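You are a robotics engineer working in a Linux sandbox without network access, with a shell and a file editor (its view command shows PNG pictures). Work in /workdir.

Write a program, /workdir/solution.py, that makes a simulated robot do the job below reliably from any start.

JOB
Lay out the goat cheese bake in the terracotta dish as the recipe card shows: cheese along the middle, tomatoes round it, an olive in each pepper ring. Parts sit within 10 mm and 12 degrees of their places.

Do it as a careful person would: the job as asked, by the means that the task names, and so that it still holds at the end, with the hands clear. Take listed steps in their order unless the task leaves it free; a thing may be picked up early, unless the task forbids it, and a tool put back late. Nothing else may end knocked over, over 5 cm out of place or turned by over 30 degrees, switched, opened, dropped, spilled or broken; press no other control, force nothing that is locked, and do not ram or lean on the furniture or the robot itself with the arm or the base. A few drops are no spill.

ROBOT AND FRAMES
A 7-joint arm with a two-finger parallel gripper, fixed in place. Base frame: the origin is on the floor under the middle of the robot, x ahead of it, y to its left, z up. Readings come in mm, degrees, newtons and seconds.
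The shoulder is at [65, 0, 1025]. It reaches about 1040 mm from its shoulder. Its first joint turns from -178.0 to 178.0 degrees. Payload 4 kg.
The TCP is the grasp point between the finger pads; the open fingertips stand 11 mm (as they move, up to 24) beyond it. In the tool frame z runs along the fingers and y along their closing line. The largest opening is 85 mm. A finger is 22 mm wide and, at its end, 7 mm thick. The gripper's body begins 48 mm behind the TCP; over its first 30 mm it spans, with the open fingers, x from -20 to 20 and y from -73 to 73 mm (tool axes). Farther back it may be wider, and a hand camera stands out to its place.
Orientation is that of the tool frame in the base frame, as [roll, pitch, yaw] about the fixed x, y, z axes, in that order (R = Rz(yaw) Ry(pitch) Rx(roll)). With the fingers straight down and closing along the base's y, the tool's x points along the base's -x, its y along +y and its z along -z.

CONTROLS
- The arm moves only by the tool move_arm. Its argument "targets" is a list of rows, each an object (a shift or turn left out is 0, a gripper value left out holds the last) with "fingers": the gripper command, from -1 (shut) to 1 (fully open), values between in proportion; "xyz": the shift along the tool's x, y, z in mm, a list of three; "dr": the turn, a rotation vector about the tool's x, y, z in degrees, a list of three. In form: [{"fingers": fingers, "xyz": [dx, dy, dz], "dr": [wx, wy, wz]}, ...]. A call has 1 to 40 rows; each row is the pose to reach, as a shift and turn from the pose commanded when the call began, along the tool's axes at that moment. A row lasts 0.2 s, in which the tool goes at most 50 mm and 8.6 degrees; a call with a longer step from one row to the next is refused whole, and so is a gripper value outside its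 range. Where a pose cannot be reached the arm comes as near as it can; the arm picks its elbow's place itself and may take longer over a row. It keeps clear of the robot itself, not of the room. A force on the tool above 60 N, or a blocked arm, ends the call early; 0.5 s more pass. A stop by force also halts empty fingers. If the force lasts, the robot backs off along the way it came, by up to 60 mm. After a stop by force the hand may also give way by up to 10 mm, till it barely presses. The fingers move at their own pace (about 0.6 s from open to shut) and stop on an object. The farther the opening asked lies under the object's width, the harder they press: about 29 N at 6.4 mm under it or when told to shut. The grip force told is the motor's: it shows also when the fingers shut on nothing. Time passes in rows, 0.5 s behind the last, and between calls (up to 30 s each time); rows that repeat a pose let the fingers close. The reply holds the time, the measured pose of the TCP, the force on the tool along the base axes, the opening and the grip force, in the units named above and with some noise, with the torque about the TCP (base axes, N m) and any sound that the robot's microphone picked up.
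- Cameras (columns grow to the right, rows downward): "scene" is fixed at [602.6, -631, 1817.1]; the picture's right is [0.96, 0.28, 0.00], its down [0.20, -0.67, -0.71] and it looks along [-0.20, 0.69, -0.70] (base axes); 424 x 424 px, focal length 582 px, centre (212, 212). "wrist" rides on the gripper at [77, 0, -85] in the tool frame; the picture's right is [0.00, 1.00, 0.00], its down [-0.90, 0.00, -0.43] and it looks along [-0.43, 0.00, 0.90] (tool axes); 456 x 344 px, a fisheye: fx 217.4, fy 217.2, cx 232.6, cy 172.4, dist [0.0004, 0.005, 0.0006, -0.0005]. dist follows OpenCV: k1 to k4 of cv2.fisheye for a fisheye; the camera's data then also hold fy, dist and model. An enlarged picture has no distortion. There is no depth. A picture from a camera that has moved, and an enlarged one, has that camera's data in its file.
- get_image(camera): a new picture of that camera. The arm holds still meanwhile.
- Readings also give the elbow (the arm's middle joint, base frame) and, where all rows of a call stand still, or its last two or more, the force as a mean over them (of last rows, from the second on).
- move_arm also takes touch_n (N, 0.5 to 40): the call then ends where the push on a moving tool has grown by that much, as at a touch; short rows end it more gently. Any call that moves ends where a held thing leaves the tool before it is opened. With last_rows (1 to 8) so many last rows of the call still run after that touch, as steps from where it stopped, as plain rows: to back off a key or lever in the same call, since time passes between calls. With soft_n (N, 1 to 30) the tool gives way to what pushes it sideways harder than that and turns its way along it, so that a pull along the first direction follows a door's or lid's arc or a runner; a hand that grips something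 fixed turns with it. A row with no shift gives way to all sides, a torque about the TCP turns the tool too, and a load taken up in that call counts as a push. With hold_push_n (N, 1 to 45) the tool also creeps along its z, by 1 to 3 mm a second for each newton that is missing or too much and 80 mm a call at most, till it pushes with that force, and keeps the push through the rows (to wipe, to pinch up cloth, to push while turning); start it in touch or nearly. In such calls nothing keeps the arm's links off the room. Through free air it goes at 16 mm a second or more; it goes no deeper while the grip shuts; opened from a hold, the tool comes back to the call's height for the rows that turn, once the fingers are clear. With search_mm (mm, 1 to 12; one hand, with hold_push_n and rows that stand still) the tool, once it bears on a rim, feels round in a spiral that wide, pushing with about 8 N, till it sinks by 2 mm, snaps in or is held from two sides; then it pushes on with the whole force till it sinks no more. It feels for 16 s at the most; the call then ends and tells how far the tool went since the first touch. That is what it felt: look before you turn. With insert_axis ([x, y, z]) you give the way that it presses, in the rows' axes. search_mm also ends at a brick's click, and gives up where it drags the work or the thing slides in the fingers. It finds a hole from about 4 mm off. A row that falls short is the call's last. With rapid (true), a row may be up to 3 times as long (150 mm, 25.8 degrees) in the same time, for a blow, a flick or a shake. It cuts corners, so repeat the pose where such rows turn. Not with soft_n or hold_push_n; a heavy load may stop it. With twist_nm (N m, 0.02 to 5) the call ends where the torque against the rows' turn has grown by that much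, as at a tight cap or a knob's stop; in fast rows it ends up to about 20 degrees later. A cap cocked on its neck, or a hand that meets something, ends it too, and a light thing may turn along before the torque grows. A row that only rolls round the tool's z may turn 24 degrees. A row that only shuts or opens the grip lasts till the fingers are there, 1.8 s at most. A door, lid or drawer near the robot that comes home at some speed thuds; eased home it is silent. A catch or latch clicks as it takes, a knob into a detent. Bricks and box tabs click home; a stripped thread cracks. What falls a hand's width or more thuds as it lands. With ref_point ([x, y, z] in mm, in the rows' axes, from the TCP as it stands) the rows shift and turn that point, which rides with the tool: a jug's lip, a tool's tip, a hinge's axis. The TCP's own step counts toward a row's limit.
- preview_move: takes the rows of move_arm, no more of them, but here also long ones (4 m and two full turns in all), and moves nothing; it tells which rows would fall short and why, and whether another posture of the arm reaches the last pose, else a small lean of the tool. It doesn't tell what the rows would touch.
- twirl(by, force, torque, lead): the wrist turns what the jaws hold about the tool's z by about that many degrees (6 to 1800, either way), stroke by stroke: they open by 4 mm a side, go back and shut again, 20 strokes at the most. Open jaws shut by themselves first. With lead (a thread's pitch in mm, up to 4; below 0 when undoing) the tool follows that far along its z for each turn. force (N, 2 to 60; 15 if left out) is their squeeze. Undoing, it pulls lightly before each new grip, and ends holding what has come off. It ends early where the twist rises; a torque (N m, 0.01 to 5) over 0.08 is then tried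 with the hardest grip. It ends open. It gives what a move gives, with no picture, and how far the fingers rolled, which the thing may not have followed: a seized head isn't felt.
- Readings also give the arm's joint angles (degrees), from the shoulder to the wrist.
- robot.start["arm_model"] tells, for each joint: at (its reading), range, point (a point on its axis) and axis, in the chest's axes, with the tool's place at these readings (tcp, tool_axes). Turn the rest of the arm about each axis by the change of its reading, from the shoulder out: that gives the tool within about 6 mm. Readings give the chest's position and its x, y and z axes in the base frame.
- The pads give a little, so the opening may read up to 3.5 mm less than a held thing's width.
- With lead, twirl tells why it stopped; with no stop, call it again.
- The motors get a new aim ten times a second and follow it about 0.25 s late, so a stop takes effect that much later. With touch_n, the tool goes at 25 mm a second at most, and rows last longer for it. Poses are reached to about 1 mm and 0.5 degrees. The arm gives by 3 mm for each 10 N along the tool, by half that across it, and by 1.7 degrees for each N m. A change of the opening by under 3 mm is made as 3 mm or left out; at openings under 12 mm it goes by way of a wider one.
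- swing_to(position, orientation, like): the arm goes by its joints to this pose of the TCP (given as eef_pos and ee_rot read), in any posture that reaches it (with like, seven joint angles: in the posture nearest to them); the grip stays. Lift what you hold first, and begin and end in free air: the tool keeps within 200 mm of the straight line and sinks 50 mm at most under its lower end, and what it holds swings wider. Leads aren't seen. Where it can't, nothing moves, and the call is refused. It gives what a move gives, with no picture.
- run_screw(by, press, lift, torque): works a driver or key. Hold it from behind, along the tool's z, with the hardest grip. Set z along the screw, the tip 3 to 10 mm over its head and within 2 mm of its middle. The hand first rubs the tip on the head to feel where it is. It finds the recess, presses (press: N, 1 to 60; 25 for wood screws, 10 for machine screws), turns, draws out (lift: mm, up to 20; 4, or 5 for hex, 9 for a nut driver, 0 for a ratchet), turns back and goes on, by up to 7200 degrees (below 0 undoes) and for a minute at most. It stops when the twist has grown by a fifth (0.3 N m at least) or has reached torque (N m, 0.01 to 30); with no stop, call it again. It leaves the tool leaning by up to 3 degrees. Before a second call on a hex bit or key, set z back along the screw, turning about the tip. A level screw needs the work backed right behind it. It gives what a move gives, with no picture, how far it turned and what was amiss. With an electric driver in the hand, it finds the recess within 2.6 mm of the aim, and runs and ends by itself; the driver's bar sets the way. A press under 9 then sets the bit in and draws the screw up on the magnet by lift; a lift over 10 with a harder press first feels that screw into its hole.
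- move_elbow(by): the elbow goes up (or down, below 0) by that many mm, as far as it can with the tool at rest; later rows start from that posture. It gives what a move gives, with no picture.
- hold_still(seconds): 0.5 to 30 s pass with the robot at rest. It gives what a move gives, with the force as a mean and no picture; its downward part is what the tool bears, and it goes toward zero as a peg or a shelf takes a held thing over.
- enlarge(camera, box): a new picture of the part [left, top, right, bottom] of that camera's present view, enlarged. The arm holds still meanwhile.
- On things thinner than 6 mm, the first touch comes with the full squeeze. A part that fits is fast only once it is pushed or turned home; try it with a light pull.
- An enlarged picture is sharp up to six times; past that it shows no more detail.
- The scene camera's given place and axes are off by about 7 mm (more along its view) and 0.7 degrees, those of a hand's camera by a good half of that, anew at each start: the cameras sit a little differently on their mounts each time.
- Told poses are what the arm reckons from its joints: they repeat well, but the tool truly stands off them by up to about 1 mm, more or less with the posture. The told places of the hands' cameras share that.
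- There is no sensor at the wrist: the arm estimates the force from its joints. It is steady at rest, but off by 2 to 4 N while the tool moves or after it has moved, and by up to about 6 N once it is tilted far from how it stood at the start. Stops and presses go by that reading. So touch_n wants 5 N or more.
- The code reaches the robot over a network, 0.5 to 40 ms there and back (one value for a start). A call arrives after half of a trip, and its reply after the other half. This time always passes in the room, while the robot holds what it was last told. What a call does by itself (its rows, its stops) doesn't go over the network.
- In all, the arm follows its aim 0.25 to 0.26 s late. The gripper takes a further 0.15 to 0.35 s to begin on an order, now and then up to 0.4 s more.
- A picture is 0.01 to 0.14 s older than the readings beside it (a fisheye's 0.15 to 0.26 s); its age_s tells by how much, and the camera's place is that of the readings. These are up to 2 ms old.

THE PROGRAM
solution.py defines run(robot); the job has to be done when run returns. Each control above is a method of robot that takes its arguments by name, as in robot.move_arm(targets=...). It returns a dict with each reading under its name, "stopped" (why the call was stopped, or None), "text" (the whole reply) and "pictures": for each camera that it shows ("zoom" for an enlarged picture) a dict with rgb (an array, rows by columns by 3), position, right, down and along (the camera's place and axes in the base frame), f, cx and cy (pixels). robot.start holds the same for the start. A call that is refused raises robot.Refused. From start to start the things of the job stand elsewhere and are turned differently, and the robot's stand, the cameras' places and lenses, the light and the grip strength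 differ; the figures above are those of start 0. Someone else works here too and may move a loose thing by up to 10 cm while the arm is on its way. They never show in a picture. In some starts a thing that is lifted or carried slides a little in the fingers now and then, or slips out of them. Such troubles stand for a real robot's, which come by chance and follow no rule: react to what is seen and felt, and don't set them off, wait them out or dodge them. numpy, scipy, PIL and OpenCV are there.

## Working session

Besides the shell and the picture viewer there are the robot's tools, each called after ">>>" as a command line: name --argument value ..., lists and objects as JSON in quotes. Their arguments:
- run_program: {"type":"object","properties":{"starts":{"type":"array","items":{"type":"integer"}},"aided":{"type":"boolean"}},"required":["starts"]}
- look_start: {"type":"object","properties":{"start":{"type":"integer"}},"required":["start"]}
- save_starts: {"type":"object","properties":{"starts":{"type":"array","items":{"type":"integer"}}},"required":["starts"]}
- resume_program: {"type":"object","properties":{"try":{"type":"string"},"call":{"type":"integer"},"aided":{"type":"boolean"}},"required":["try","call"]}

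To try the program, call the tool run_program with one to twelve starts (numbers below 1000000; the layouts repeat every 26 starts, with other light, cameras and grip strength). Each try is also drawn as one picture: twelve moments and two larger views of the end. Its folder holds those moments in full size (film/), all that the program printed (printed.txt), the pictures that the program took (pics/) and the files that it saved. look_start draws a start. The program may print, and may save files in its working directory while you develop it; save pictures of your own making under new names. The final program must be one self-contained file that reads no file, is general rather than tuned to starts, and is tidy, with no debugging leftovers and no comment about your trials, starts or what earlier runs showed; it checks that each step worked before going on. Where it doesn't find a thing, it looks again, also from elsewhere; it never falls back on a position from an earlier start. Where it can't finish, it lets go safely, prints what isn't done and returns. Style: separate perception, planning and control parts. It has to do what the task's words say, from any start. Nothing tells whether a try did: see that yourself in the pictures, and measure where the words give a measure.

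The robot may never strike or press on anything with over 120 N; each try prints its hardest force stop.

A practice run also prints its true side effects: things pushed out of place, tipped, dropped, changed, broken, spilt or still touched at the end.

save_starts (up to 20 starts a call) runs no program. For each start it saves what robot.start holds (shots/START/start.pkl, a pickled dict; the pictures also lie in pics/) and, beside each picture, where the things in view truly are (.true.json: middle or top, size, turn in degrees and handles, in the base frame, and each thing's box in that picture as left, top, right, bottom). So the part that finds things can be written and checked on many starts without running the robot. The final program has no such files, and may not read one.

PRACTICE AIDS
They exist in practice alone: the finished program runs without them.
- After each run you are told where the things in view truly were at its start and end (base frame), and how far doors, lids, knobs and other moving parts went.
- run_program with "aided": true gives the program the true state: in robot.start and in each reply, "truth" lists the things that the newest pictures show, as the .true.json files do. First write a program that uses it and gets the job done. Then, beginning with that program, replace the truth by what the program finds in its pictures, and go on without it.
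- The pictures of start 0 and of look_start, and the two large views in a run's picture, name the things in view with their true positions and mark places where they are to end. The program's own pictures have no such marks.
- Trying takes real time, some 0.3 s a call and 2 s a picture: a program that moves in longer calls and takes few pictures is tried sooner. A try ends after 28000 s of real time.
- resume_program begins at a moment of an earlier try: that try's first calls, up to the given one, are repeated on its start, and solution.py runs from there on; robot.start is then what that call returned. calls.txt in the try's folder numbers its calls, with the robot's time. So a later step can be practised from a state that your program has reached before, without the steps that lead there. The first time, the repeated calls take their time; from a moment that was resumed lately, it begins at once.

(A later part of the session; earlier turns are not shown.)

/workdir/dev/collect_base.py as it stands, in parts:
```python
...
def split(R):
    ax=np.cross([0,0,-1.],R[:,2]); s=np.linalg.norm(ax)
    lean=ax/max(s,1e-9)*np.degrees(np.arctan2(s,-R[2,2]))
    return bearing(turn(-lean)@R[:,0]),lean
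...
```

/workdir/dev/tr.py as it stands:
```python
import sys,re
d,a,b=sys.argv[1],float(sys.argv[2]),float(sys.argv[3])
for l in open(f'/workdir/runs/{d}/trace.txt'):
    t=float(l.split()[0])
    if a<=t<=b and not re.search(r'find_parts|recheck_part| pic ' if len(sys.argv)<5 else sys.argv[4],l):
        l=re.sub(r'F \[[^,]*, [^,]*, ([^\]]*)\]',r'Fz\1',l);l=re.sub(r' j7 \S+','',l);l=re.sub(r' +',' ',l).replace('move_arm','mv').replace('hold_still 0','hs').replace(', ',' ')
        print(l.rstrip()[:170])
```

```bash
cd /workdir; python3 dev/tr.py 047_start50 273 422
```

```text
 273.8 #178 mv 6 [469.9 304.6 947.2] Fz1.6 op 85.3/85.0 g 0.1
 273.8 measure_part tomato [387.3 452.7 767.8] yaw 60 tilt 0 sc 0.62 | err [-1.7 -0.3 -0.2] dyaw -0 truetilt 0
 273.8 RESULT tomato at (0 61) in the dish [1.5 0.4]
 273.8 ==== FILL tomato at (-74 -51) in the dish after call 179
 278.3 #180 mv 14 [173.8 477.4 915.5] Fz1.2 op 85.3/85.0 g 0.0
 280.1 #183 mv 6 [271.6 455.6 917.7] Fz2.1 op 85.3/85.0 g 0.0
 280.1 measure_part tomato [189.1 548.9 760.5] yaw 47 tilt 0 sc 0.84 | err [ 0.1 -0.1 0.5] dyaw 1 truetilt 0
 280.1 plan_transfer w 38.5 open 54.5 cost 4.4/21.3 pick tilt 10 tw -25 put tilt 10 tw 9 room 46.9 -0.7 nb 0
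 283.9 #185 mv 10 [198.5 539.8 831.5] Fz1.7 op 54.5/54.5 g 0.0
 285.1 #186 mv 3 [198.0 540.8 831.8] Fz1.7 op 54.5/54.5 g 0.1
 288.4 #188 mv 14 T [190.7 546.9 777.4] Fz1.9 op 54.5/54.5 g 0.1
 290.2 #189 mv 3 [191.2 547.1 778.0] Fz5.4 op 33.9/31.9 g 9.0 HELD [ 1.3 -0.9 18.5] yaw -0 tilt 0
 291.2 #190 hs [191.2 547.1 778.0] Fz5.5 op 33.9/31.9 g 9.6 HELD [ 1.3 -0.9 18.5] yaw -0 tilt 0
 292.7 #191 mv 5 [190.9 546.5 785.7] Fz2.5 op 33.9/31.9 g 9.3 HELD [ 1.2 -0.5 18.1] yaw -0 tilt 0
 294.2 #192 mv 5 [191.5 547.6 836.5] Fz1.6 op 33.9/31.9 g 9.6 HELD [ 0.8 -0.9 18. ] yaw -0 tilt 0
 297.6 #193 mv 17 [444.8 331.5 836.1] Fz1.0 op 31.6/31.9 g 0.1 stopped in row 15: the held thing left the tool; the command
 298.9 #194 mv 3 [444.7 331.5 836.2] Fz1.8 op 36.8/36.1 g 0.1
 299.9 #195 hs [444.8 331.5 836.2] Fz1.9 op 36.8/36.1 g 0.1
 301.4 #196 mv 5 [449.8 326.4 875.5] Fz1.5 op 36.8/36.1 g 0.1
 301.4 TROUBLE stopped on the way: stopped in row 15: the held thing left the tool; the commanded pose is now the measured one
 303.1 #197 mv 6 [395.5 370.7 947.4] Fz2.2 op 84.7/85.0 g 0.1
 303.1 measure_dish [440.4 420.6] 59.4 | err [-0.6 -0.4] 0.4 sup 0.87
 304.9 #200 mv 6 [470.2 304.0 947.8] Fz2.1 op 85.3/85.0 g 0.0
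 304.9 measure_part tomato [432.8 318.5 767.8] yaw -45 tilt 0 sc 0.28 | err [ 2.8 11.5 -0.2] dyaw -63 truetilt 123
 304.9 measure_part tomato [430.8 320.6 767.8] yaw -34 tilt 0 sc 0.26 | err [ 0.8 13.6 -0.2] dyaw -52 truetilt 123
 304.9 ==== FILL tomato at (-74 -51) in the dish after call 201
 308.4 #202 mv 5 [384.5 282.9 922.0] Fz1.0 op 84.7/85.0 g 0.1
 310.2 #205 mv 6 [451.7 207.5 923.7] Fz2.0 op 85.3/85.0 g 0.0
 310.2 measure_part tomato [431.7 320.3 767.8] yaw -40 tilt 0 sc 0.31 | err [ 1.7 13.3 -0.2] dyaw -58 truetilt 123
 310.2 measure_part tomato [430.2 319.3 767.8] yaw -31 tilt 0 sc 0.30 | err [ 0.2 12.3 -0.2] dyaw -49 truetilt 123
 314.4 #207 mv 13 [456.8 258.0 923.1] Fz2.7 op 85.3/85.0 g 0.1
 316.1 #210 mv 6 [556.8 277.7 922.3] Fz2.5 op 85.3/85.0 g 0.1
 316.1 measure_part tomato [430.6 319. 767.8] yaw -31 tilt 0 sc 0.25 | err [ 0.6 12. -0.2] dyaw -49 truetilt 123
 316.1 measure_part tomato [432.5 321.5 767.8] yaw -43 tilt 0 sc 0.32 | err [ 2.5 14.5 -0.2] dyaw -61 truetilt 123
 316.1 TROUBLE the tomato at (-74 -51) in the dish is not there
 321.0 #212 mv 18 [145.4 418.6 1086.2] Fz1.6 op 85.3/85.0 g 0.1
 324.0 #214 mv 12 [344.9 200.0 1084.0] Fz2.6 op 85.3/85.0 g 0.2
 326.3 #216 mv 9 [489.4 62.3 1085.8] Fz1.5 op 85.3/85.0 g 0.0
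 328.7 #218 mv 9 [642.3 -82.3 1085.6] Fz2.9 op 85.3/85.0 g 0.0
 348.3 #220 mv 20 [394.0 369.7 947.5] Fz0.9 op 85.3/85.0 g 0.0
 348.3 measure_dish [440.8 420.7] 59.4 | err [-0.2 -0.3] 0.4 sup 0.87
 350.1 #223 mv 6 [471.0 304.4 947.6] Fz1.9 op 85.3/85.0 g 0.1
 350.1 ==== FILL tomato at (-74 -51) in the dish after call 224
 352.9 #225 mv 6 [373.3 252.6 917.6] Fz1.6 op 85.3/85.0 g 0.0
 354.7 #228 mv 6 [436.8 174.2 917.6] Fz2.0 op 85.3/85.0 g 0.1
 354.7 measure_part tomato [429. 307.8 767.8] yaw 20 tilt 0 sc 0.54 | err [-1. 0.8 -0.2] dyaw 2 truetilt 123
 354.7 plan_transfer w 38.5 open 54.5 cost 4.4/55.6 pick tilt 10 tw -13 put tilt 10 tw 9 room -2.3 -1.1 nb 0
 354.7 plan_detour 3 w 38.5 open 54.5 cost 0.0/59.5 pick tilt 0 tw -20 put tilt 0 tw 6 room -2.0 53.1 nb 0
 373.3 #230 mv 8 [433.2 296.6 839.6] Fz-0.5 op 54.8/54.5 g 0.1
 374.4 #231 mv 3 [433.2 295.7 838.3] Fz0.0 op 54.8/54.5 g 0.1
 376.8 #233 mv 13 T [430.9 301.6 806.7] Fz3.6 op 55.1/54.5 g 0.0 stopped in row 9: the force on the tool changed by as much a
 378.3 #234 mv 3 [430.9 301.6 806.7] Fz2.3 op 60.0/59.6 g 0.0
 379.3 #235 hs [430.9 301.6 806.7] Fz2.5 op 60.0/59.6 g 0.0
 380.8 #236 mv 5 [433.9 294.9 846.4] Fz3.5 op 60.0/59.6 g 0.1
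 380.8 TROUBLE the fingers did not get hold of the tomato
 381.9 #237 mv 3 [433.9 294.7 852.4] Fz1.8 op 60.0/59.6 g 0.0
 384.3 #238 mv 9 [395.4 370.7 947.3] Fz2.6 op 84.7/85.0 g 0.2
 384.3 measure_dish [440.4 420.6] 59.4 | err [-0.6 -0.4] 0.4 sup 0.87
 386.1 #241 mv 6 [470.0 303.6 947.5] Fz3.5 op 84.7/85.0 g 0.0
 386.1 ==== FILL tomato at (-74 -51) in the dish after call 242
 389.9 #243 mv 12 [442.8 224.9 918.0] Fz0.9 op 85.3/85.0 g 0.2
 391.7 #246 mv 6 [542.6 241.2 917.3] Fz0.8 op 85.3/85.0 g 0.1
 391.7 measure_part tomato [429.3 308.2 767.8] yaw 19 tilt 0 sc 0.61 | err [-0.7 1.2 -0.2] dyaw 1 truetilt 123
 391.7 plan_transfer w 38.5 open 54.5 cost 5.7/59.8 pick tilt 19 tw -11 put tilt 19 tw 9 room -2.2 -1.7 nb 0
 391.7 plan_detour 3 w 38.5 open 54.5 cost 1.5/60.9 pick tilt 8 tw -23 put tilt 8 tw 7 room -2.5 45.1 nb 0
 413.7 #248 mv 19 [452.2 303.5 836.7] Fz1.8 op 55.1/54.5 g 0.0
 414.8 #249 mv 3 [452.3 303.5 836.9] Fz1.3 op 55.1/54.5 g 0.0
 417.0 #251 mv 13 T [441.7 305.7 808.8] Fz2.5 op 55.1/54.5 g 0.0 stopped in row 8: the force on the tool changed by as much a
 418.3 #252 mv 3 [442.6 305.3 808.5] Fz1.2 op 60.0/59.6 g 0.0
 419.4 #253 hs [442.6 305.4 808.6] Fz1.1 op 60.0/59.6 g 0.0
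 420.9 #254 mv 5 [455.5 302.6 846.5] Fz1.2 op 60.0/59.6 g 0.1
 420.9 TROUBLE the fingers did not get hold of the tomato
 422.0 #255 mv 3 [455.0 302.3 853.3] Fz1.1 op 60.0/59.6 g 0.0
```

```bash
cd /workdir; ls runs | sed 's/_start.*//' | sort | uniq -c | tr '\n' ' '; echo; cat > dev/tomgrip.py <<'E'
import re,glob,sys,numpy as np
rows=[]
for f in sorted(glob.glob('/workdir/runs/*/trace.txt')):
    run=f.split('/')[-2];L=open(f).read().split('\n');prev=None;out=[]
    for i,l in enumerate(L):
        m=re.match(r'\s*([\d.]+)\s+#(\d+) (move_arm|hold_still) (\d+) (T?).*op ([\d.]+)/([\d.]+) g ([-\d.]+)(.*)',l)
        if not m: continue
        t,n,k,r,T,op,aim,g,rest=m.groups();t,op,aim,g=map(float,(t,op,aim,g))
        if prev and prev[2]>41 and 28<aim<35.5 and k=='move_arm' and prev[4]=='T':
            out.append('%.1f/%.1f:%.1f(%.1fs)%s'%(op,aim,g,t-prev[0],'!!' if 'left the' in rest or g<3 else ''))
        prev=(t,op,aim,g,T)
    if out and (len(sys.argv)<2 or re.search(sys.argv[1],run+' '.join(out))): print(run,*out)
E
python3 dev/tomgrip.py '!!' | cut -c1-330
```

```text
      1 002       1 004       1 005       1 006       2 007       4 008       8 009       1 010       1 011       1 012       6 013       3 014       1 015       1 016       1 017       1 018       3 019       1 020       1 021       2 022      10 023       3 024       8 025       1 026       1 027       1 028       1 029      12 030       1 031       1 032       3 033       6 034       1 035       4 036       2 037       1 038       4 039       5 040       4 041       6 042       1 043       1 044      12 045       4 046      12 047 
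025_start1 36.9/33.1:7.1(1.6s) 36.0/33.1:6.6(1.5s) 33.9/33.1:1.1(1.5s)!! 33.3/32.8:0.5(1.6s)!!
025_start2 36.3/33.1:7.7(1.5s) 35.7/33.1:5.3(1.7s) 35.7/33.1:4.6(1.5s) 34.8/33.1:2.7(1.5s)!! 36.9/33.1:6.3(1.5s) 36.3/33.1:7.3(2.0s) 36.9/33.1:7.7(2.2s)
034_start17 33.6/33.1:0.9(2.3s)!! 33.1/33.1:0.6(1.9s)!! 35.7/33.1:12.8(1.7s) 35.7/33.1:9.6(2.3s) 35.7/33.1:11.3(1.7s) 42.3/33.1:1.0(2.0s)!! 35.1/33.1:10.8(2.9s) 32.5/33.1:3.5(2.3s)!!
034_start22 36.0/33.1:8.3(2.0s) 35.5/33.1:7.2(2.0s) 36.5/33.1:10.8(2.0s) 36.0/33.1:7.3(1.5s) 36.0/33.1:10.7(2.0s) 42.0/33.1:1.7(2.3s)!! 36.5/33.1:11.1(2.0s)
047_start52 34.0/31.9:11.4(2.8s) 32.0/31.9:0.2(2.5s)!! 34.3/31.9:12.2(2.2s) 34.0/31.9:7.4(2.1s) 31.6/31.9:5.3(2.7s)!! 34.0/31.9:8.1(2.2s) 32.8/31.9:1.0(1.6s)!! 32.5/31.9:2.2(1.6s)!!
047_start8 35.2/31.9:14.3(2.2s) 35.2/31.9:14.7(2.0s) 35.2/31.9:11.9(2.2s) 34.3/31.9:8.8(2.0s) 31.6/31.9:0.0(1.8s)!! 34.0/31.9:7.2(2.2s) 35.2/31.9:11.6(2.2s) 35.2/31.9:15.1(1.8s)
```

```bash
cd /workdir; python3 dev/tomgrip.py '^04[2-7]' | cut -c1-200 | sed 's/\/31.9//g; s/([0-9.]*s)//g'; echo; grep -l -i 'broken' runs/*/*.txt 2>/dev/null | head -20; ls runs/047_start52 | head -20
```

```text
042_start12 35.6:8.8 36.0:7.6 36.4:9.4 36.0:9.6 36.0:7.6 36.4:9.6 36.4:9.3 36.4:9.7
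042_start17 34.5:10.8 34.8:12.7 33.9:9.3 34.8:12.7 34.5:11.7 35.1:14.3
042_start19 35.6:13.5 35.6:12.6 35.6:13.6 35.2:12.1 35.2:13.0 36.1:15.5
042_start21 35.5:11.9 35.5:10.6 36.0:15.4 35.5:12.1 35.5:11.4 36.0:15.7
042_start22 35.2:12.7 35.5:12.0 36.0:12.7 35.5:10.9 35.5:11.1 35.5:13.6
042_start23 35.7:11.6 36.1:12.3 36.1:12.0 36.5:12.9 35.7:10.9 35.0:9.1 36.1:11.7
043_start22 35.5:12.6 36.0:13.6
045_start35 36.1:9.0 36.1:9.6 36.1:11.5 35.7:9.6 36.1:10.5 36.5:12.1
045_start39 35.2:11.6 34.7:13.0 35.2:13.6 35.5:12.6 33.9:7.2 35.2:14.1
045_start40 35.1:12.8 35.6:10.9 35.6:14.9 35.1:14.2 35.1:11.7 35.1:11.4
045_start41 34.6:11.7 35.7:14.7 34.6:14.5 35.3:10.7 34.6:10.3 33.9:8.3 33.9:9.3 35.3:13.4
045_start42 35.2:13.0 35.2:14.3 35.8:14.1 35.2:13.6 35.2:13.6 35.2:14.1
045_start43 35.5:13.5 35.2:15.0 34.7:14.0 35.2:14.4 33.9:10.3 35.5:13.8
045_start44 36.0:8.7 36.0:9.4 36.4:10.0 36.0:8.5 36.0:8.9 36.4:10.4
045_start45 36.0:12.9 35.2:9.8 36.0:12.9 34.4:8.3 35.6:12.2 35.6:12.3
045_start46 35.5:11.2 35.5:12.5 35.9:12.4 35.5:12.5 34.3:5.4 35.9:12.1
045_start47 36.0:11.5 35.6:8.8 36.4:10.2 34.4:5.0 35.6:9.1 36.0:11.5
045_start48 35.7:11.4 35.7:10.8 36.1:11.2 36.1:11.0 36.5:11.1 36.1:12.2 36.1:12.4 36.1:11.3 36.5:12.0
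045_start49 36.0:9.0 35.5:10.0 36.0:11.6 35.5:8.8 35.5:8.4 35.5:9.9
046_start13 35.9:14.1 35.9:12.0 35.6:12.4 34.3:6.4 34.0:6.4 35.6:12.3
046_start3 36.0:12.3 36.4:13.1 36.0:10.1 34.6:6.6 34.6:6.8 36.0:12.4
047_start44 36.8:9.4 36.8:11.4 36.4:9.1 34.8:5.4 34.8:6.1 36.4:9.0 34.0:5.4
047_start45 36.4:12.8 36.4:12.6 36.0:13.6 34.4:8.9 34.8:8.3 36.0:12.6
047_start47 35.6:8.7 36.8:11.3 36.0:8.8 34.4:6.9 34.4:6.1 34.8:5.6
047_start48 36.9:11.8 36.9:11.8 36.1:11.9 36.1:10.7 34.6:6.9 36.1:12.2
047_start50 34.8:10.3 35.1:13.0 34.5:9.4 33.9:9.0 33.9:8.9 35.1:14.0
047_start51 35.6:12.0 36.4:12.8 35.6:12.5 34.4:6.9 34.4:6.7 36.0:13.0
047_start52 34.0:11.4 32.0:0.2!! 34.3:12.2 34.0:7.4 31.6:5.3!! 34.0:8.1 32.8:1.0!! 32.5:2.2!!
047_start53 35.5:7.3 35.9:9.6 36.5:9.5 34.4:5.7 34.8:5.2 36.5:10.0
047_start54 35.9:11.1 36.3:12.5 35.9:12.6 34.4:6.5 34.4:7.1 34.8:6.4
047_start55 35.2:14.4 35.2:15.9 35.5:12.7 33.9:9.7 34.6:9.2 34.6:10.6
047_start56 35.8:12.1 36.8:13.1 36.5:10.6 34.6:6.3 34.9:7.4 34.6:7.6
047_start8 35.2:14.3 35.2:14.7 35.2:11.9 34.3:8.8 31.6:0.0!! 34.0:7.2 35.2:11.6 35.2:15.1

runs/036_start14/trace.txt
runs/036_start17/trace.txt
runs/037_start14/trace.txt
runs/037_start15/trace.txt
runs/038_start15/trace.txt
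runs/039_start14/trace.txt
runs/039_start15/trace.txt
runs/039_start5/trace.txt
calls.txt
film
film.png
fits.pkl
log.pkl
pics
printed.txt
snap.pkl
solution.py
trace.txt
```

```bash
cd /workdir; grep -v 'find_parts\|recheck\| pic ' runs/047_start52/trace.txt | grep -E 'op [0-9.]+/(4[0-9]|3[0-9]|1[0-9])\.[0-9] g' | grep -E 'move_arm 3 |hold_still' | sed -E 's/\[[^]]*\] F \[[^]]*\]//; s/j7 \S+//' | awk '{ $1=$1; print }' | grep -v 'g 0\.[01]' | cut -c1-120 | head -70
```

```text
66.3 #33 move_arm 3 op 47.3/45.0 g 11.0 HELD [-0.8 0.2 16.8] yaw 47 tilt 0
67.3 #34 hold_still 0 op 47.3/45.0 g 11.4 HELD [-0.8 0.3 16.8] yaw 47 tilt 0
102.8 #58 move_arm 3 op 47.6/45.0 g 11.4 HELD [-0.5 -0. 17.8] yaw 2 tilt 0
103.9 #59 hold_still 0 op 47.6/45.0 g 11.2 HELD [-0.4 0. 17.8] yaw 2 tilt 0
177.7 #98 move_arm 3 op 46.8/45.0 g 10.7 HELD [-1.6 -0.1 16.4] yaw -137 tilt 0
178.8 #99 hold_still 0 op 46.8/45.0 g 10.6 HELD [-1.6 -0.2 16.4] yaw -137 tilt 0
216.6 #123 move_arm 3 op 34.0/31.9 g 11.4 HELD [-1.5 0.9 18.6] yaw -0 tilt 0
217.6 #124 hold_still 0 op 34.0/31.9 g 11.2 HELD [-2.1 0.2 18.5] yaw -0 tilt 0
255.9 #148 move_arm 3 op 32.0/31.9 g 0.2 stopped in row 3: the held thing left the tool; the commande
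327.6 #186 move_arm 3 op 34.3/31.9 g 12.2 HELD [-1.6 0.6 16.8] yaw -2 tilt 1
328.6 #187 hold_still 0 op 34.9/31.9 g 12.3 HELD [-1.5 0.5 16.8] yaw -2 tilt 1
369.2 #212 move_arm 3 op 34.0/31.9 g 7.4 HELD [-1.6 -0.1 14.9] yaw 1 tilt 0
370.2 #213 hold_still 0 op 34.0/31.9 g 7.7 HELD [-1.6 -0.1 14.9] yaw 1 tilt 0
382.4 #219 move_arm 3 op 38.4/38.5 g 0.2
411.0 #237 move_arm 3 op 31.6/31.9 g 5.3 stopped in row 3: the held thing left the tool; the commande HELD [-1.8 0. 15.9
412.0 #238 hold_still 0 op 32.0/31.9 g 4.4 HELD [-1.8 0. 15.9] yaw -1 tilt 2
450.0 #262 move_arm 3 op 34.0/31.9 g 8.1 HELD [-1.4 0.2 16. ] yaw -1 tilt 0
451.1 #263 hold_still 0 op 34.0/31.9 g 7.3 HELD [-1.5 0.2 16. ] yaw -1 tilt 0
537.8 #312 move_arm 3 op 32.8/31.9 g 1.0 HELD [-0.9 -0.6 14.8] yaw -169 tilt 7
538.8 #313 hold_still 0 op 32.8/31.9 g 0.9
856.8 #455 move_arm 3 op 32.5/31.9 g 2.2 HELD [-0.8 -1. 18.1] yaw -171 tilt 3
857.8 #456 hold_still 0 op 32.5/31.9 g 1.9 HELD [-0.4 -1.8 18.2] yaw -171 tilt 3
870.9 #461 move_arm 3 op 32.5/31.9 g 1.6 HELD [-1.1 -1.1 17.8] yaw -171 tilt 3
901.2 #482 move_arm 3 op 38.4/36.4 g 12.2 HELD [-0.7 0.3 19.2] yaw 19 tilt 0
902.3 #483 hold_still 0 op 38.4/36.4 g 11.7 HELD [-0.7 0.3 19.2] yaw 19 tilt 0
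949.9 #518 move_arm 3 op 38.8/36.4 g 14.5 HELD [-0.7 0.1 20. ] yaw -94 tilt 0
951.0 #519 hold_still 0 op 38.8/36.4 g 14.5 HELD [-0.7 0.1 19.9] yaw -94 tilt 0
1019.9 #556 move_arm 3 op 38.4/36.4 g 11.6 HELD [-0.3 -0.3 19.6] yaw -49 tilt 0
1021.0 #557 hold_still 0 op 38.4/36.4 g 11.6 HELD [-0.3 -0.3 19.6] yaw -49 tilt 0
1055.0 #581 move_arm 3 op 16.3/13.4 g 14.2 HELD [-1.1 0.1 21.3] yaw -179 tilt 2
1056.0 #582 hold_still 0 op 16.3/13.4 g 14.2 HELD [-1.1 0.1 21.3] yaw -179 tilt 2
1103.3 #612 move_arm 3 op 19.2/16.3 g 16.7 HELD [-4.9 -0.3 21. ] yaw -49 tilt 19
1104.3 #613 hold_still 0 op 19.2/16.3 g 16.3 HELD [-5. -0.4 21. ] yaw -49 tilt 19
1139.7 #636 move_arm 3 op 16.3/13.4 g 16.7 HELD [ 0.2 0.3 21.5] yaw -5 tilt 3
1140.7 #637 hold_still 0 op 16.3/13.4 g 16.6 HELD [ 0.2 0.3 21.5] yaw -5 tilt 3
1216.3 #680 move_arm 3 op 16.0/13.4 g 9.8 HELD [-0.1 -0.3 20.6] yaw -0 tilt 117
1217.4 #681 hold_still 0 op 16.0/13.4 g 9.2 HELD [-0.1 -0.3 20.6] yaw -0 tilt 117
1226.1 #685 move_arm 3 op 16.0/13.4 g 9.9 HELD [ 0. -0.6 20.6] yaw -1 tilt 117
```

```bash
cd /workdir; ls -t dev/*.py | head -70 | tr '\n' ' '; echo; for r in 036_start14 036_start17 037_start14 037_start15 038_start15 039_start14 039_start15 039_start5; do echo == $r; grep -v '#\|find_parts\|measure\|recheck\|plan_' runs/$r/trace.txt | cut -c1-170 | head -14; done
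```

```text
dev/tomgrip.py dev/tidy1.py dev/sol.py dev/t_surv.py dev/t_views.py dev/t_slab.py dev/t_ref.py dev/fault2.py dev/t_edge.py dev/t_stand.py dev/t_put2.py dev/t_slide.py dev/t_push4.py dev/t_ol.py dev/t_corner.py dev/t_push3.py dev/t_push2.py dev/t_push.py dev/r.py dev/t_str7.py dev/t_str6.py dev/t_str2.py dev/t_hit.py dev/S.py dev/t_str5.py dev/t_str4.py dev/t_str3.py dev/t_str.py dev/chk.py dev/exp20.py dev/exp19.py dev/t_grip2.py dev/t_ts.py dev/exp18.py dev/exp17.py dev/exp16.py dev/exp15.py dev/t_grip.py dev/fault1.py dev/shim.py dev/ed.py dev/t_roll.py dev/exp14.py dev/t_oli3.py dev/t_oli2.py dev/tomfit3.py dev/t_tom3.py dev/t_tom2.py dev/t_tom.py dev/t_sc.py dev/t_sil2.py dev/tomfit2.py dev/exp13.py dev/t_zone.py dev/t_sil.py dev/pic.py dev/olives.py dev/t_put.py dev/t_ol4.py dev/t_refit.py dev/t_ring2.py dev/t_ring.py dev/exp12.py dev/exp11.py dev/exp10.py dev/t_none.py dev/t_reach.py dev/t_plan.py dev/t_ol3.py dev/t_ol2.py 
== 036_start14
33.1 | 1.5s 35.7:13.8 > 0.7s 35.7:14.1 | 2.2s 36.0:10.5 > 0.7s 36.0:11.2 | 1.5s 35.7:8.0 > 0.7s 35.7:8.3 | 2.0s 35.7:11.5 > 0.7s 35.7:11.6 | 1.6s 35.7:8.3 > 0.7s 35.7:8.9
31.5 | 2.2s 34.5:10.9 > 0.7s 34.5:11.2 | 2.2s 34.5:11.6 > 0.7s 34.5:11.4 | 2.0s 33.9:11.5 > 0.8s 33.9:11.5 | 2.2s 34.5:12.1 > 0.7s 34.5:12.6 | 2.0s 33.9:11.6 > 0.7s 33.9:
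30 | 2.2s 33.1:15.5 > 0.7s 33.1:15.3 | 2.4s 33.1:16.0 > 0.7s 33.1:15.5 | 2.2s 32.8:14.7 > 0.8s 32.8:14.3 | 2.0s 33.1:15.4 > 0.7s 33.1:15.0 | 2.2s 33.1:15.3 > 0.7s 33.1:14
pre | 2.3s 34.8:12.4 > 0.7s 34.8:12.0 | 1.7s 35.1:13.2 > 0.7s 35.1:13.5 | 2.0s 35.1:12.1 > 0.7s 35.1:11.8 | 2.0s 35.7:12.2 > 0.7s 35.7:12.7 | 1.6s 35.1:11.2 > 0.7s 35.1:1
mov | 2.2s 35.1:13.8 > 0.7s 35.1:14.4 | 1.7s 35.1:14.9 > 0.7s 35.1:14.8 | 1.7s 35.1:8.6 > 0.7s 35.1:8.9 | 2.3s 35.1:11.6 > 0.7s 35.1:11.3 | 2.3s 35.1:11.5 > 0.7s 35.1:11.
ramp | 3.5s 34.8:9.2 > 0.7s 34.8:9.4 | 3.2s 34.8:7.9 > 0.7s 34.8:7.6 | 3.4s 34.8:9.9 > 0.7s 34.8:9.9 | 3.2s 34.5:10.1 > 0.7s 34.8:10.3 | 3.0s 29.6:0.2 > 0.5s 31.9:0.1! | 
== 036_start17
33.1 | 1.7s 35.7:13.2 > 0.7s 35.7:13.9 | 1.8s 36.0:13.8 > 0.7s 36.0:13.1 | 2.2s 35.7:11.3 > 0.8s 35.7:11.1 | 2.0s 35.7:11.8 > 0.7s 35.7:11.3 | 2.0s 35.7:11.5 > 0.7s 35.7:
31.5 | 2.1s 34.5:13.5 > 0.7s 34.5:13.3 | 2.2s 33.6:11.5 > 0.8s 33.6:10.9 | 1.7s 33.1:10.3 > 0.7s 33.1:9.6 | 2.2s 33.9:10.2 > 0.7s 33.9:10.4 | 2.4s 33.6:7.4 > 0.7s 33.6:7.
30 | 2.2s 32.5:12.7 > 0.7s 32.5:12.1 | 1.8s 32.8:13.3 > 0.7s 32.8:13.6 | 2.0s 32.5:10.2 > 0.8s 32.5:10.7 | 2.2s 32.8:10.8 > 0.7s 32.8:11.3 | 2.0s 32.5:10.3 > 0.7s 32.5:10
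pre | 2.1s 34.8:9.2 > 0.7s 34.8:8.7 | 2.3s 35.1:11.5 > 0.7s 35.1:11.2 | 1.6s 35.1:8.6 > 0.7s 35.1:8.5 | 1.6s 35.1:11.5 > 0.7s 35.1:11.2 | 1.6s 34.8:8.4 > 0.7s 34.8:8.4 | 
== 037_start14
movsleep 
    1.2s 36.8:5.1 > 2.7s 36.8:5.1 > 0.7s 36.8:5.0
    1.2s 37.1:4.9 > 2.7s 37.1:5.5 > 0.7s 37.1:5.1
    1.2s 37.1:4.4 > 2.8s 37.1:4.3 > 0.7s 37.1:3.9
    1.2s 37.1:4.1 > 2.7s 37.1:4.9 > 0.7s 37.1:4.4
    1.2s 37.1:3.8 > 2.7s 37.1:3.9 > 0.7s 37.1:3.8
    1.2s 37.1:4.4 > 2.7s 37.1:4.4 > 0.7s 37.1:4.7
    1.2s 37.1:5.4 > 2.7s 37.1:5.2 > 0.7s 37.1:5.6
    1.2s 32.8:27.1 > 2.5s 36.5:0.0! > 0.7s 36.5:0.1
    1.2s 35.7:0.2 > 2.7s 35.7:0.0 > 0.7s 35.7:0.0
    BROKEN
keepmoving 
    2.3s 37.1:4.9 > 0.7s 37.1:4.3 > 0.7s 37.1:5.2
    2.3s 37.1:4.4 > 0.7s 37.1:4.7 > 0.7s 37.1:4.6
== 037_start15
movsleep 
    1.2s 36.5:3.4 > 2.7s 36.5:3.2 > 0.7s 36.5:3.5
    1.2s 36.9:6.0 > 2.7s 36.9:6.2 > 0.7s 36.9:6.0
    1.2s 37.2:4.4 > 2.7s 37.2:4.9 > 0.7s 37.2:4.9
    1.2s 37.2:3.6 > 2.7s 37.2:4.0 > 0.7s 37.2:3.5
    1.2s 36.9:3.0 > 2.7s 36.9:3.0 > 0.7s 36.9:2.8
    1.2s 37.2:4.7 > 2.7s 37.2:3.4 > 0.7s 37.2:4.2
    1.2s 37.2:3.8 > 2.7s 37.2:3.9 > 0.7s 37.2:3.4
    1.2s 36.9:5.7 > 2.7s 36.9:5.5 > 0.7s 36.9:6.1
    1.1s 37.2:5.3 > 2.8s 37.2:4.8 > 0.7s 37.2:5.0
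    1.2s 37.2:3.5 > 2.7s 37.2:3.4 > 0.7s 37.2:3.2
    1.2s 36.9:3.9 > 2.7s 36.9:3.9 > 0.7s 36.9:3.8
    1.2s 36.9:3.7 > 2.7s 36.9:3.1 > 0.7s 36.9:2.8
keepmoving 
== 038_start15
33.1 
    1.4s 35.1:13.3 > 2.0s 35.5:8.9 > 0.7s 35.5:8.9
    1.2s 34.8:13.2 > 2.0s 34.8:4.6 > 0.7s 34.8:4.9
    1.2s 35.1:6.5 > 2.0s 35.1:5.9 > 0.7s 35.1:6.5
35.5 
    1.2s 33.2:25.5 > 1.8s 37.2:0.1! > 0.7s 37.2:0.1
    1.2s 35.5:1.0 > 2.0s 35.5:0.6 > 0.7s 35.5:0.6
    BROKEN
33.1 
    1.2s 35.1:12.6 > 2.0s 35.5:8.5 > 0.7s 35.5:8.9
    1.2s 35.5:13.9 > 2.0s 35.5:11.2 > 0.7s 35.5:11.5
    1.2s 35.9:11.1 > 2.1s 35.9:10.4 > 0.7s 35.9:10.7
35.5 
    1.2s 36.5:5.8 > 2.0s 36.5:5.7 > 0.7s 36.5:5.6
== 039_start14
33.1hi 35.7:11~ 36.0:12~ 35.7:8 35.7:10 35.7:12~ 36.0:9 35.1:11 35.1:9~ 35.1:16>35.7:10 35.1:11 35.7:10~ 35.7:8
33.1lo 36.0:12~ 36.0:12~ 36.0:12~ 36.0:12~ 36.0:12~ 36.0:12~ 36.0:11~ 36.0:9 36.0:11~ 36.0:12~ 36.0:12~ 35.7:12~
36.3 36.8:0!~ 36.8:0 36.8:0 36.8:0 36.8:0 36.8:0 36.8:0 36.8:0 36.8:0 36.8:0 36.8:0 36.8:0
al-re-36 38.9:0/37.1:4 38.9:0/37.1:5 38.9:0/37.1:5 38.9:0/37.7:4 38.9:0/37.1:4 38.9:0/37.1:4>37.7:4 38.9:0/37.1:4 38.9:0/37.1:4 38.9:0/37.1:4 38.9:0/37.1:4 38.9:0/37.1:4 
al-36 38.9:0/37.1:6 39.1:0/37.1:6 39.7:0/37.1:5>36.8:6 39.1:0/37.1:5 39.7:0/36.8:6 39.1:0/37.1:5 39.7:0/36.8:6 39.1:0/36.8:6 39.1:0/31.6:20>36.5:0! 39.7:0/36.5:0 39.7:0/3
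al-re-33.1 38.9:0/35.7:9~ 38.9:0/32.8:0~>35.1:0! 38.3:0/33.1:0 BROKEN
== 039_start15
33.1hi 35.5:8~ 35.5:7 35.1:9~ 35.1:9~ 35.1:10 35.5:9~ 35.5:7 35.1:8~ 35.1:7~ 35.1:8~ 34.8:8 35.1:9
33.1lo 35.9:13 35.9:12~ 35.9:12~ 35.9:13~ 35.9:10 35.9:10~ 35.5:14 35.5:13~ 35.9:10~ 35.9:12~ 35.5:12~ 35.9:13~
36.3 37.2:3 36.9:0!~ 36.9:0 36.9:0 36.9:0 36.9:0 36.9:0 36.9:0 36.9:0 36.9:0 36.9:0 36.9:0
al-re-36 38.8:0/34.8:31>36.5:0! 38.4:0/36.5:0 38.4:0/36.5:0 39.1:0/36.5:0 39.1:0/36.5:0 39.1:0/36.5:0 39.1:0/36.5:0 39.1:0/36.5:0 39.1:0/36.5:0 39.1:0/36.5:0 39.1:0/36.5:
al-36 39.1:0/33.2:22>38.8:0! 39.5:0/35.5:0 BROKEN
al-re-33.1 38.8:0/35.9:13~ 38.8:0/35.9:13~ 39.1:0/35.5:9~ 38.8:0/35.9:10~ 39.1:0/35.9:10~ 38.8:0/35.9:11~ 38.8:0/35.9:10~ 38.8:0/35.5:12 38.4:0/35.5:12~ 38.8:0/35.9:10~ 3
== 039_start5
33.1hi 36.0:11~ 36.4:12~ 35.6:10~ 36.0:10~ 36.0:8 35.6:11~ 35.6:8 35.6:9 36.0:9 36.0:11~ 35.6:9 35.3:11~
33.1lo 36.0:10~ 36.0:12~ 36.0:11~ 35.6:11~ 36.0:10 36.0:11~ 36.0:9 36.0:11~ 36.0:11~ 36.0:9 35.6:11~ 36.0:12~
36.3 36.7:0!~ BROKEN
al-re-36 38.9:1/37.6:5 39.2:0/37.6:4 38.9:0/37.3:4 38.9:0/37.3:4 38.9:0/37.3:3 38.9:0/37.3:3 38.9:0/37.3:4 38.9:1/37.3:4 38.9:0/37.3:4 38.9:1/37.6:4 38.9:0/37.3:4 38.9:0/
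al-36 38.9:0/37.3:3 39.6:0/32.4:22>36.4:0! BROKEN
al-re-33.1 38.9:0/36.0:9~ 38.9:0/35.6:9 38.9:0/36.0:9 38.9:0/36.0:8 38.9:0/36.0:9 38.9:0/35.6:11~ 38.9:0/35.6:8~ 38.9:0/35.6:8 38.9:0/35.6:9 38.9:0/35.6:8 38.9:0/35.6:9 3
```

```bash
cd /workdir; for f in 15 17 18 19 20; do echo "--- exp$f"; cat dev/exp$f.py | cut -c1-220; done; for r in 036_start14 036_start17; do grep -v '#\|find_parts\|measure\|recheck\|plan_' runs/$r/trace.txt | sed 's/ > 0\.[578]s [0-9.:]*//g' | cut -c1-330 | head -14; done
```

```text
--- exp15
import time
def run(robot):
    x=X(robot);arm=x.arm;arm.rise(1075)
    card=find_card(View.of(robot.start['pictures']['scene']));x.around=Surroundings(card)
    T=robot.start['truth'];log=open('trace.txt','w')
    items=[t for t in T if 'tomato' in t['name']]
    r=robot.preview_move(targets=[{'xyz':[0,0,1]}]);print({k:str(v)[:30] for k,v in r.items()},file=log,flush=True)
    def rows(ops,move=0):
        t0=arm.reading['clock'];arm.aimed_opening=ops[-1]
        arm.reading=r=robot.move_arm(targets=[{'fingers':o/42.5-1,'xyz':[move,0,0]} for i,o in enumerate(ops)])
        return '%.1fs %.1f:%.1f%s'%(r['clock']-t0,r['opening'],r['gripper_force'],'!'*bool(r['stopped']))
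    def series(n,dt):
        out=[]
        for _ in range(n):
            time.sleep(dt);arm.reading=r=robot.enlarge(camera='wrist',box=[200,150,216,166]);out.append('%.1f:%.0f'%(r['opening'],r['gripper_force']))
        return ' '.join(out)
    for k,t in enumerate(items[:3]):
        w,low=38.5,9
        def at(t): return x.down(t['centre'],t['foot_top_z'][0]+low+fingertip(w),t['yaw'])
        arm.aimed_opening=w+16;x.go(at(t).shifted(UP*100))
        for _ in range(2):
            x.see();t=x.thing(t['name'],t['centre']);p=at(t);x.go(p.shifted(UP*60))
        arm.slide(p,8);aim=[31,33.1,35.5][k]
        for n in range(4):
            rows([w+16+20*(n>1)]*2);x.wait(.5)
            print(k,n,aim,rows([aim],.6*(-1)**n),'|',series(14,.04),'|',rows([aim]),rows([aim]),file=log,flush=True)
        rows([w+16]*3);arm.slide(p.shifted(UP*100),20)
--- exp17
import time
def run(robot):
    x=X(robot);arm=x.arm;arm.rise(1075);rng=np.random.default_rng(1)
    card=find_card(View.of(robot.start['pictures']['scene']));x.around=Surroundings(card)
    T=robot.start['truth'];log=open('trace.txt','w')
    items=[t for t in T if 'tomato' in t['name']];aim=35.5
    def rows(o,moves,**kw):
        t0=arm.reading['clock'];arm.aimed_opening=o
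        arm.reading=r=robot.move_arm(targets=[{'fingers':o/42.5-1,'xyz':[0,0,m]} for m in moves],**kw)
        return '%.1fs %.1f:%.1f%s'%(r['clock']-t0,r['opening'],r['gripper_force'],'!'*bool(r['stopped']))
    def nap(s): time.sleep(s);return ''
    S=[('movsleep',4,lambda:rows(aim,[4])+nap(2)),
       ('keepmoving',4,lambda:rows(aim,[4,1.5,4,1.5,4,1.5,4,1.5,4])),
       ('touch',0,lambda:rows(aim,[0],touch_n=30)),
       ('rapid',0,lambda:rows(aim,[0],rapid=True)),
       ('soft',0,lambda:rows(aim,[0],soft_n=25)),
       ('base',0,lambda:rows(aim,[0]))]
    for k,t in enumerate(items):
      try:
        w=38.5
        def at(t,low): return x.down(t['centre'],t['foot_top_z'][0]+low+fingertip(w),t['yaw'])
        arm.aimed_opening=w+16;x.go(at(t,9).shifted(UP*100))
        for _ in range(2):
            x.see();t=x.thing(t['name'],t['centre']);p=at(t,9);x.go(p.shifted(UP*60))
        arm.slide(p,8);name,up,close=S[k];out=[]
        for n in range(12):
            arm.aimed_opening=w+16;arm.follow([at(t,9+up)@Frame.level(*rng.uniform(-1,1,2),0,rng.uniform(-1,1))])
            a=close();b=rows(aim,[0]);c=rows(aim,[0]);out.append(a+' > '+b+' > '+c)
            if arm.reading['gripper_force']<2 and arm.opening<aim+.6: out.append('BROKEN');break
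        print(name,'\n   ','\n    '.join(out),file=log,flush=True)
        rows(w+16,[0]*3);arm.slide(p.shifted(UP*100),20)
      except (Trouble,robot.Refused) as e: print(k,e,file=log,flush=True);arm.rise(880)
--- exp18
import time,pickle
def run(robot):
    x=X(robot);arm=x.arm;arm.rise(1075);rng=np.random.default_rng(1)
    card=find_card(View.of(robot.start['pictures']['scene']));x.around=Surroundings(card)
    T=robot.start['truth'];log=open('trace.txt','w');D=[]
    items=[t for t in T if 'tomato' in t['name']]
    def rows(o,moves,**kw):
        t0=arm.reading['clock'];arm.aimed_opening=o
        arm.reading=r=robot.move_arm(targets=[{'fingers':o/42.5-1,'xyz':[0,0,m]} for m in moves],**kw)
        return '%.1fs %.1f:%.1f%s'%(r['clock']-t0,r['opening'],r['gripper_force'],'!'*bool(r['stopped']))
    def pic():
        r=robot.get_image(camera='wrist');p=r['pictures']['wrist'];return dict(rgb=p['rgb'],age=p.get('age_s'),clock=r.get('clock'),text=r['text'][:200])
    for k,t in enumerate(items[:4]):
      try:
        w=38.5
        def at(t,low): return x.down(t['centre'],t['foot_top_z'][0]+low+fingertip(w),t['yaw'])
        arm.aimed_opening=w+16;x.go(at(t,9).shifted(UP*100))
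        for _ in range(2):
            x.see();t=x.thing(t['name'],t['centre']);p=at(t,9);x.go(p.shifted(UP*60))
        arm.slide(p,8);out=[];aim=(33.1,35.5)[k%2]
        for n in range(3):
            arm.aimed_opening=w+16;arm.follow([at(t,9+12)@Frame.level(0,(0,3,0)[n],0,(0,0,7)[n])])
            x.wait(.5);first=pic();a=rows(aim,[12]);t0=arm.reading['clock'];P=[]
            for i in range(18): P.append(pic());time.sleep(.06)
            b=rows(aim,[0]);c=rows(aim,[0]);out.append(a+' > '+b+' > '+c);D.append(dict(k=k,n=n,aim=aim,t0=t0,P=P,first=first,last=pic(),op=arm.opening,s=out[-1]))
            if arm.reading['gripper_force']<2 and arm.opening<aim+.6: out.append('BROKEN');break
        print(aim,'\n   ','\n    '.join(out),file=log,flush=True);pickle.dump(D,open('d.pkl','wb'))
        rows(w+16,[0]*3);arm.slide(p.shifted(UP*100),20)
      except (Trouble,robot.Refused) as e: print(k,e,file=log,flush=True);arm.rise(880)
--- exp19
import time
def run(robot):
    x=X(robot);arm=x.arm;arm.rise(1075);rng=np.random.default_rng(1)
    card=find_card(View.of(robot.start['pictures']['scene']));x.around=Surroundings(card)
    T=robot.start['truth'];log=open('trace.txt','w')
    items=[t for t in T if 'tomato' in t['name']]
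    def rows(o,n=1):
        t0=arm.reading['clock'];arm.aimed_opening=o
        arm.reading=r=robot.move_arm(targets=[{'fingers':o/42.5-1}]*n)
        return '%.1f:%.0f%s%s'%(r['opening'],r['gripper_force'],'!'*bool(r['stopped']),'~'*(r['clock']-t0>1.55))
    def close(o):
        a=rows(o);b=rows(o)
        return a if a.split(':')[0]==b.split(':')[0] else a+'>'+b
    S=[('33.1hi',11,lambda:close(33.1)),('33.1lo',7,lambda:close(33.1)),('36.3',9,lambda:close(36.3)),
       ('al-re-36',9,lambda:rows(38.8)+rows(48)[:0]+'/'+close(36)),('al-36',9,lambda:rows(39.2)+'/'+close(36)),('al-re-33.1',9,lambda:rows(38.8)+rows(52)[:0]+'/'+close(33.1))]
    for k,t in enumerate(items):
      try:
        w=38.5;name,low,act=S[k]
        def at(t):
            p=x.down(t['centre'],t['foot_top_z'][0]+low+fingertip(w),t['yaw'])
            if reach_margin(p.shifted(UP*60))<10:
                c=Frame(np.array(t['centre'],float),p.axes)
                p=max((c@Frame(np.zeros(3),turn([0,a,0]))@c.inverse()@p for a in (-14,14)),key=reach_margin).shifted(UP*2)
            return p
        arm.aimed_opening=w+16;x.go(at(t).shifted(UP*60))
        x.see();t=x.thing(t['name'],t['centre']);p=at(t);x.go(p.shifted(UP*60))
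        arm.slide(p,8);out=[]
        for n in range(12):
            rows(w+16);arm.follow([p@Frame.level(0,rng.uniform(.3,1.2)*(-1)**n,0,rng.uniform(1,2.5)*(-1)**(n//2))])
            out.append(act())
            if arm.reading['gripper_force']<1.6 and arm.opening<arm.aimed_opening+.5: out.append('BROKEN');break
        print(name,' '.join(out),file=log,flush=True)
        rows(w+16,2);arm.slide(p.shifted(UP*60),20)
      except (Trouble,robot.Refused) as e: print(k,e,file=log,flush=True);arm.rise(860)
--- exp20
import time
AIM=31.8
def run(robot):
    x=X(robot);arm=x.arm;arm.rise(1075);rng=np.random.default_rng()
    card=find_card(View.of(robot.start['pictures']['scene']));x.around=Surroundings(card)
    T=robot.start['truth'];log=open('trace.txt','w')
    items=[t for t in T if 'tomato' in t['name']]
    def rows(o,n=1):
        t0=arm.reading['clock'];arm.aimed_opening=o
        arm.reading=r=robot.move_arm(targets=[{'fingers':o/42.5-1}]*n)
        return '%.1f:%.0f%s%s'%(r['opening'],r['gripper_force'],'!'*bool(r['stopped']),'~'*(r['clock']-t0>1.55))
    def close(o):
        a=rows(o);b=rows(o)
        return a if a.split(':')[0]==b.split(':')[0] else a+'>'+b
    for k,t in enumerate(items):
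      try:
        w=38.5;low=(9,11)[k%2]
        def at(t):
            p=x.down(t['centre'],t['foot_top_z'][0]+low+fingertip(w),t['yaw'])
            if reach_margin(p.shifted(UP*60))<10:
                c=Frame(np.array(t['centre'],float),p.axes)
                p=max((c@Frame(np.zeros(3),turn([0,a,0]))@c.inverse()@p for a in (-14,14)),key=reach_margin).shifted(UP*2)
            return p
        arm.aimed_opening=w+16;x.go(at(t).shifted(UP*60))
        x.see();t=x.thing(t['name'],t['centre']);p=at(t)@Frame.level(*rng.uniform(-1,1,2),0,rng.uniform(-1,1));x.go(p.shifted(UP*60))
        arm.slide(p,8);out=[]
        for n in range(3):
            if n: rows(w+16);arm.follow([p@Frame.level(0,rng.uniform(.3,1.2)*(-1)**n,0,rng.uniform(1,2.5)*(-1)**n)])
            time.sleep(rng.uniform(0,.1));out.append(close(AIM))
            if arm.reading['gripper_force']<1.6 and arm.opening<arm.aimed_opening+.7: out.append('BROKEN');break
        print(' '.join(out),end=' | ',file=log,flush=True)
        rows(w+16,2);arm.slide(p.shifted(UP*60),20)
      except (Trouble,robot.Refused) as e: print(k,e,file=log,flush=True);arm.rise(860)
    arm.rise(900)
33.1 | 1.5s 35.7:13.8 | 2.2s 36.0:10.5 | 1.5s 35.7:8.0 | 2.0s 35.7:11.5 | 1.6s 35.7:8.3 | 2.0s 36.0:12.5 | 1.5s 35.7:9.0 | 1.5s 35.7:11.4 | 1.5s 35.7:9.2 | 2.2s 36.0:12.2 | 2.0s 35.7:11.1 | 2.2s 36.0:10.5 | 1.5s 35.7:11.4 > 0.6s 35.7:10.7 | 2.0s 36.0:12.2
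31.5 | 2.2s 34.5:10.9 | 2.2s 34.5:11.6 | 2.0s 33.9:11.5 | 2.2s 34.5:12.1 | 2.0s 33.9:11.6 | 2.1s 34.5:12.2 | 2.0s 33.9:11.6 | 2.2s 34.5:12.0 | 2.3s 34.5:11.6 | 2.2s 34.5:12.4 | 1.5s 34.5:7.8 | 2.0s 34.5:12.2 | 2.2s 34.5:11.9 | 2.2s 34.5:11.6
30 | 2.2s 33.1:15.5 | 2.4s 33.1:16.0 | 2.2s 32.8:14.7 | 2.0s 33.1:15.4 | 2.2s 33.1:15.3 | 2.2s 33.1:14.9 | 2.2s 33.6:14.8 > 0.6s 33.6:14.1 | 1.7s 33.6:18.1 | 1.5s 33.1:17.1 | 2.0s 33.6:15.5 | 1.9s 33.1:15.8 | 2.0s 33.1:15.0 | 2.0s 33.6:15.5 | 2.2s 33.6:14.7
pre | 2.3s 34.8:12.4 | 1.7s 35.1:13.2 | 2.0s 35.1:12.1 | 2.0s 35.7:12.2 | 1.6s 35.1:11.2 | 2.0s 35.1:11.4 | 1.5s 35.1:12.2 | 1.7s 35.1:11.9 | 2.0s 35.1:11.2 | 2.0s 35.7:12.5 | 1.5s 35.1:11.1 | 1.7s 35.7:12.1 | 1.5s 35.1:11.3 | 1.5s 35.7:12.2
mov | 2.2s 35.1:13.8 | 1.7s 35.1:14.9 | 1.7s 35.1:8.6 | 2.3s 35.1:11.6 | 2.3s 35.1:11.5 | 2.2s 34.8:11.1 | 1.9s 35.1:11.7 | 2.2s 35.1:12.0 | 2.2s 34.8:11.7 | 2.6s 35.1:9.6 | 1.7s 35.1:8.8 | 1.9s 35.1:11.7 | 1.7s 35.1:9.5 | 1.9s 35.1:11.5
ramp | 3.5s 34.8:9.2 | 3.2s 34.8:7.9 | 3.4s 34.8:9.9 | 3.2s 34.5:10.1 | 3.0s 29.6:0.2! | BROKEN
33.1 | 1.7s 35.7:13.2 | 1.8s 36.0:13.8 | 2.2s 35.7:11.3 | 2.0s 35.7:11.8 | 2.0s 35.7:11.5 | 1.8s 35.7:10.3 | 2.3s 35.7:11.3 | 1.7s 35.7:10.1 | 1.5s 35.7:8.2 | 2.0s 35.7:11.8 | 2.1s 35.7:11.1 | 2.2s 35.1:10.3 | 1.5s 35.1:10.7 | 2.4s 35.1:11.0
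31.5 | 2.1s 34.5:13.5 | 2.2s 33.6:11.5 | 1.7s 33.1:10.3 | 2.2s 33.9:10.2 | 2.4s 33.6:7.4 | 2.6s 31.6:1.3! | BROKEN
30 | 2.2s 32.5:12.7 | 1.8s 32.8:13.3 | 2.0s 32.5:10.2 | 2.2s 32.8:10.8 | 2.0s 32.5:10.3 | 1.7s 32.8:11.0 | 2.3s 32.5:10.3 | 2.2s 32.8:11.7 | 2.2s 32.5:11.1 | 2.2s 32.5:12.8 | 2.2s 32.5:10.9 | 2.3s 32.8:10.6 | 2.2s 32.8:11.3 | 2.1s 32.8:12.1
pre | 2.1s 34.8:9.2 | 2.3s 35.1:11.5 | 1.6s 35.1:8.6 | 1.6s 35.1:11.5 | 1.6s 34.8:8.4 | 2.1s 35.1:11.4 | 1.6s 35.1:8.5 | 2.1s 35.1:11.7 | 1.6s 35.1:8.1 | 1.4s 35.1:11.7 | 1.5s 34.8:11.1 | 2.2s 34.8:10.6 | 1.9s 34.8:7.5 | 2.1s 41.5:2.0! | BROKEN
```

```bash
cd /workdir; cat runs/035_*/trace.txt | cut -c1-260 | head -14; for r in runs/040_*; do echo $r; cut -c1-400 $r/trace.txt; echo; done; grep -n "class X" -A25 dev/*.py | head -40; ls dev/exp*.py dev/x*.py 2>/dev/null | tr '\n' ' '
```

```text
{'stopped': 'None', 'text': 'every row is in reach', 'every row is in reach': '', 'truth': "[{'name': 'terracotta dish', '", 'pictures': '{}'}
runs/040_start14
34.8:11~ 34.5:11~ 34.5:13~ | 34.8:16~ 34.8:15~ 35.1:15~ | 34.5:19>34.8:14 34.8:12~ 34.8:12~ | 34.8:12~ 34.5:12~ 34.8:12~ | 34.5:15~>34.8:14 34.5:11~ 34.8:11~ | 35.1:15~ 33.6:16>33.9:10 34.5:10~ | 

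runs/040_start15
34.4:10~ 34.4:9~ 34.4:10~ | 35.1:13~ 34.8:10~>34.4:14 34.8:13~ | 34.4:10~ 34.4:12~ 34.4:10~ | 34.8:13~ 34.4:9~>34.0:10 34.4:10~ | 35.5:13~ 35.1:15~ 34.8:10~ | 35.1:14 34.4:12~ 34.8:13~ | 

runs/040_start17
34.5:10~ 34.5:11~ 33.9:5~ | 34.5:11~>33.9:12 33.9:10~ 33.9:11 | 33.6:5~ 33.6:6!~>33.9:6 32.8:15>32.5:0! | 34.5:12~ 33.9:12 34.5:8~>33.9:12 | 34.5:13~ 34.8:12~ 34.5:11~ | 35.1:16~ 34.8:14~ 33.9:10~ | 

runs/040_start5
35.3:15~ 34.7:18>35.3:14 35.3:15 | 35.3:14~ 34.4:11~ 34.7:12~ | 34.7:14~ 34.7:14~ 34.4:14~ | 34.7:14~ 34.4:14~ 34.7:14~ | 35.6:16~ 35.3:16~ 34.7:13~ | 34.4:14~ 34.7:12~ 34.4:14 | 

runs/040_start6
34.8:14~ 34.8:12~ 34.8:12~ | 34.8:16~ 34.8:15~ 35.2:13~ | 34.8:14~ 34.8:11~ 34.8:12~ | 35.2:16~ 34.8:17 35.2:16~ | 35.2:15~ 34.4:8~ 34.0:8 | 34.8:14 35.2:15~ 34.4:12~ | 

dev/exp_base.py:1:class X:
dev/exp_base.py-2-    def __init__(s,robot):
dev/exp_base.py-3-        s.r=robot;s.arm=Arm(robot);s.around=Surroundings(Frame.level(5000,5000,0,45));s.truth=robot.start.get('truth');np.set_printoptions(suppress=True,precision=1)
dev/exp_base.py-4-    def see(s):
dev/exp_base.py-5-        s.truth=s.r.get_image(camera='wrist')['truth']
dev/exp_base.py-6-    def thing(s,name,near):
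dev/exp_base.py-7-        return min((t for t in s.truth if name in t['name']),key=lambda t:spacing(t['centre'],near))
dev/exp_base.py-8-    def down(s,xy,z,yaw,period=180,bias=0):
dev/exp_base.py-9-        b=bearing(np.array([xy[0],xy[1],0])-SHOULDER)+bias
dev/exp_base.py-10-        return Frame(np.array([xy[0],xy[1],z],float),pointing(b+wrap(yaw-b,period),np.zeros(3)))
dev/exp_base.py-11-    def go(s,p): s.arm.travel(p,s.around)
dev/exp_base.py-12-    def st(s):
dev/exp_base.py-13-        r=s.arm.reading;return '%.1f>%.1f:%.1f%s'%(s.arm.aimed_opening,r['opening'],r['gripper_force'],'!' if r['stopped'] else '')
dev/exp_base.py-14-    def wait(s,t=1.0):
dev/exp_base.py-15-        s.arm.reading=s.r.hold_still(seconds=t)
dev/exp_base.py-16-    def set(s,o):
dev/exp_base.py-17-        s.arm.aimed_opening=o;s.arm.follow([s.arm.pose]);a=s.st();s.wait();return a+' ~'+s.st().split('>')[1]
dev/exp1.py dev/exp10.py dev/exp11.py dev/exp12.py dev/exp13.py dev/exp14.py dev/exp15.py dev/exp16.py dev/exp17.py dev/exp18.py dev/exp19.py dev/exp2.py dev/exp20.py dev/exp3.py dev/exp4.py dev/exp5.py dev/exp6.py dev/exp7.py dev/exp8.py dev/exp9.py dev/exp_base.py 
```

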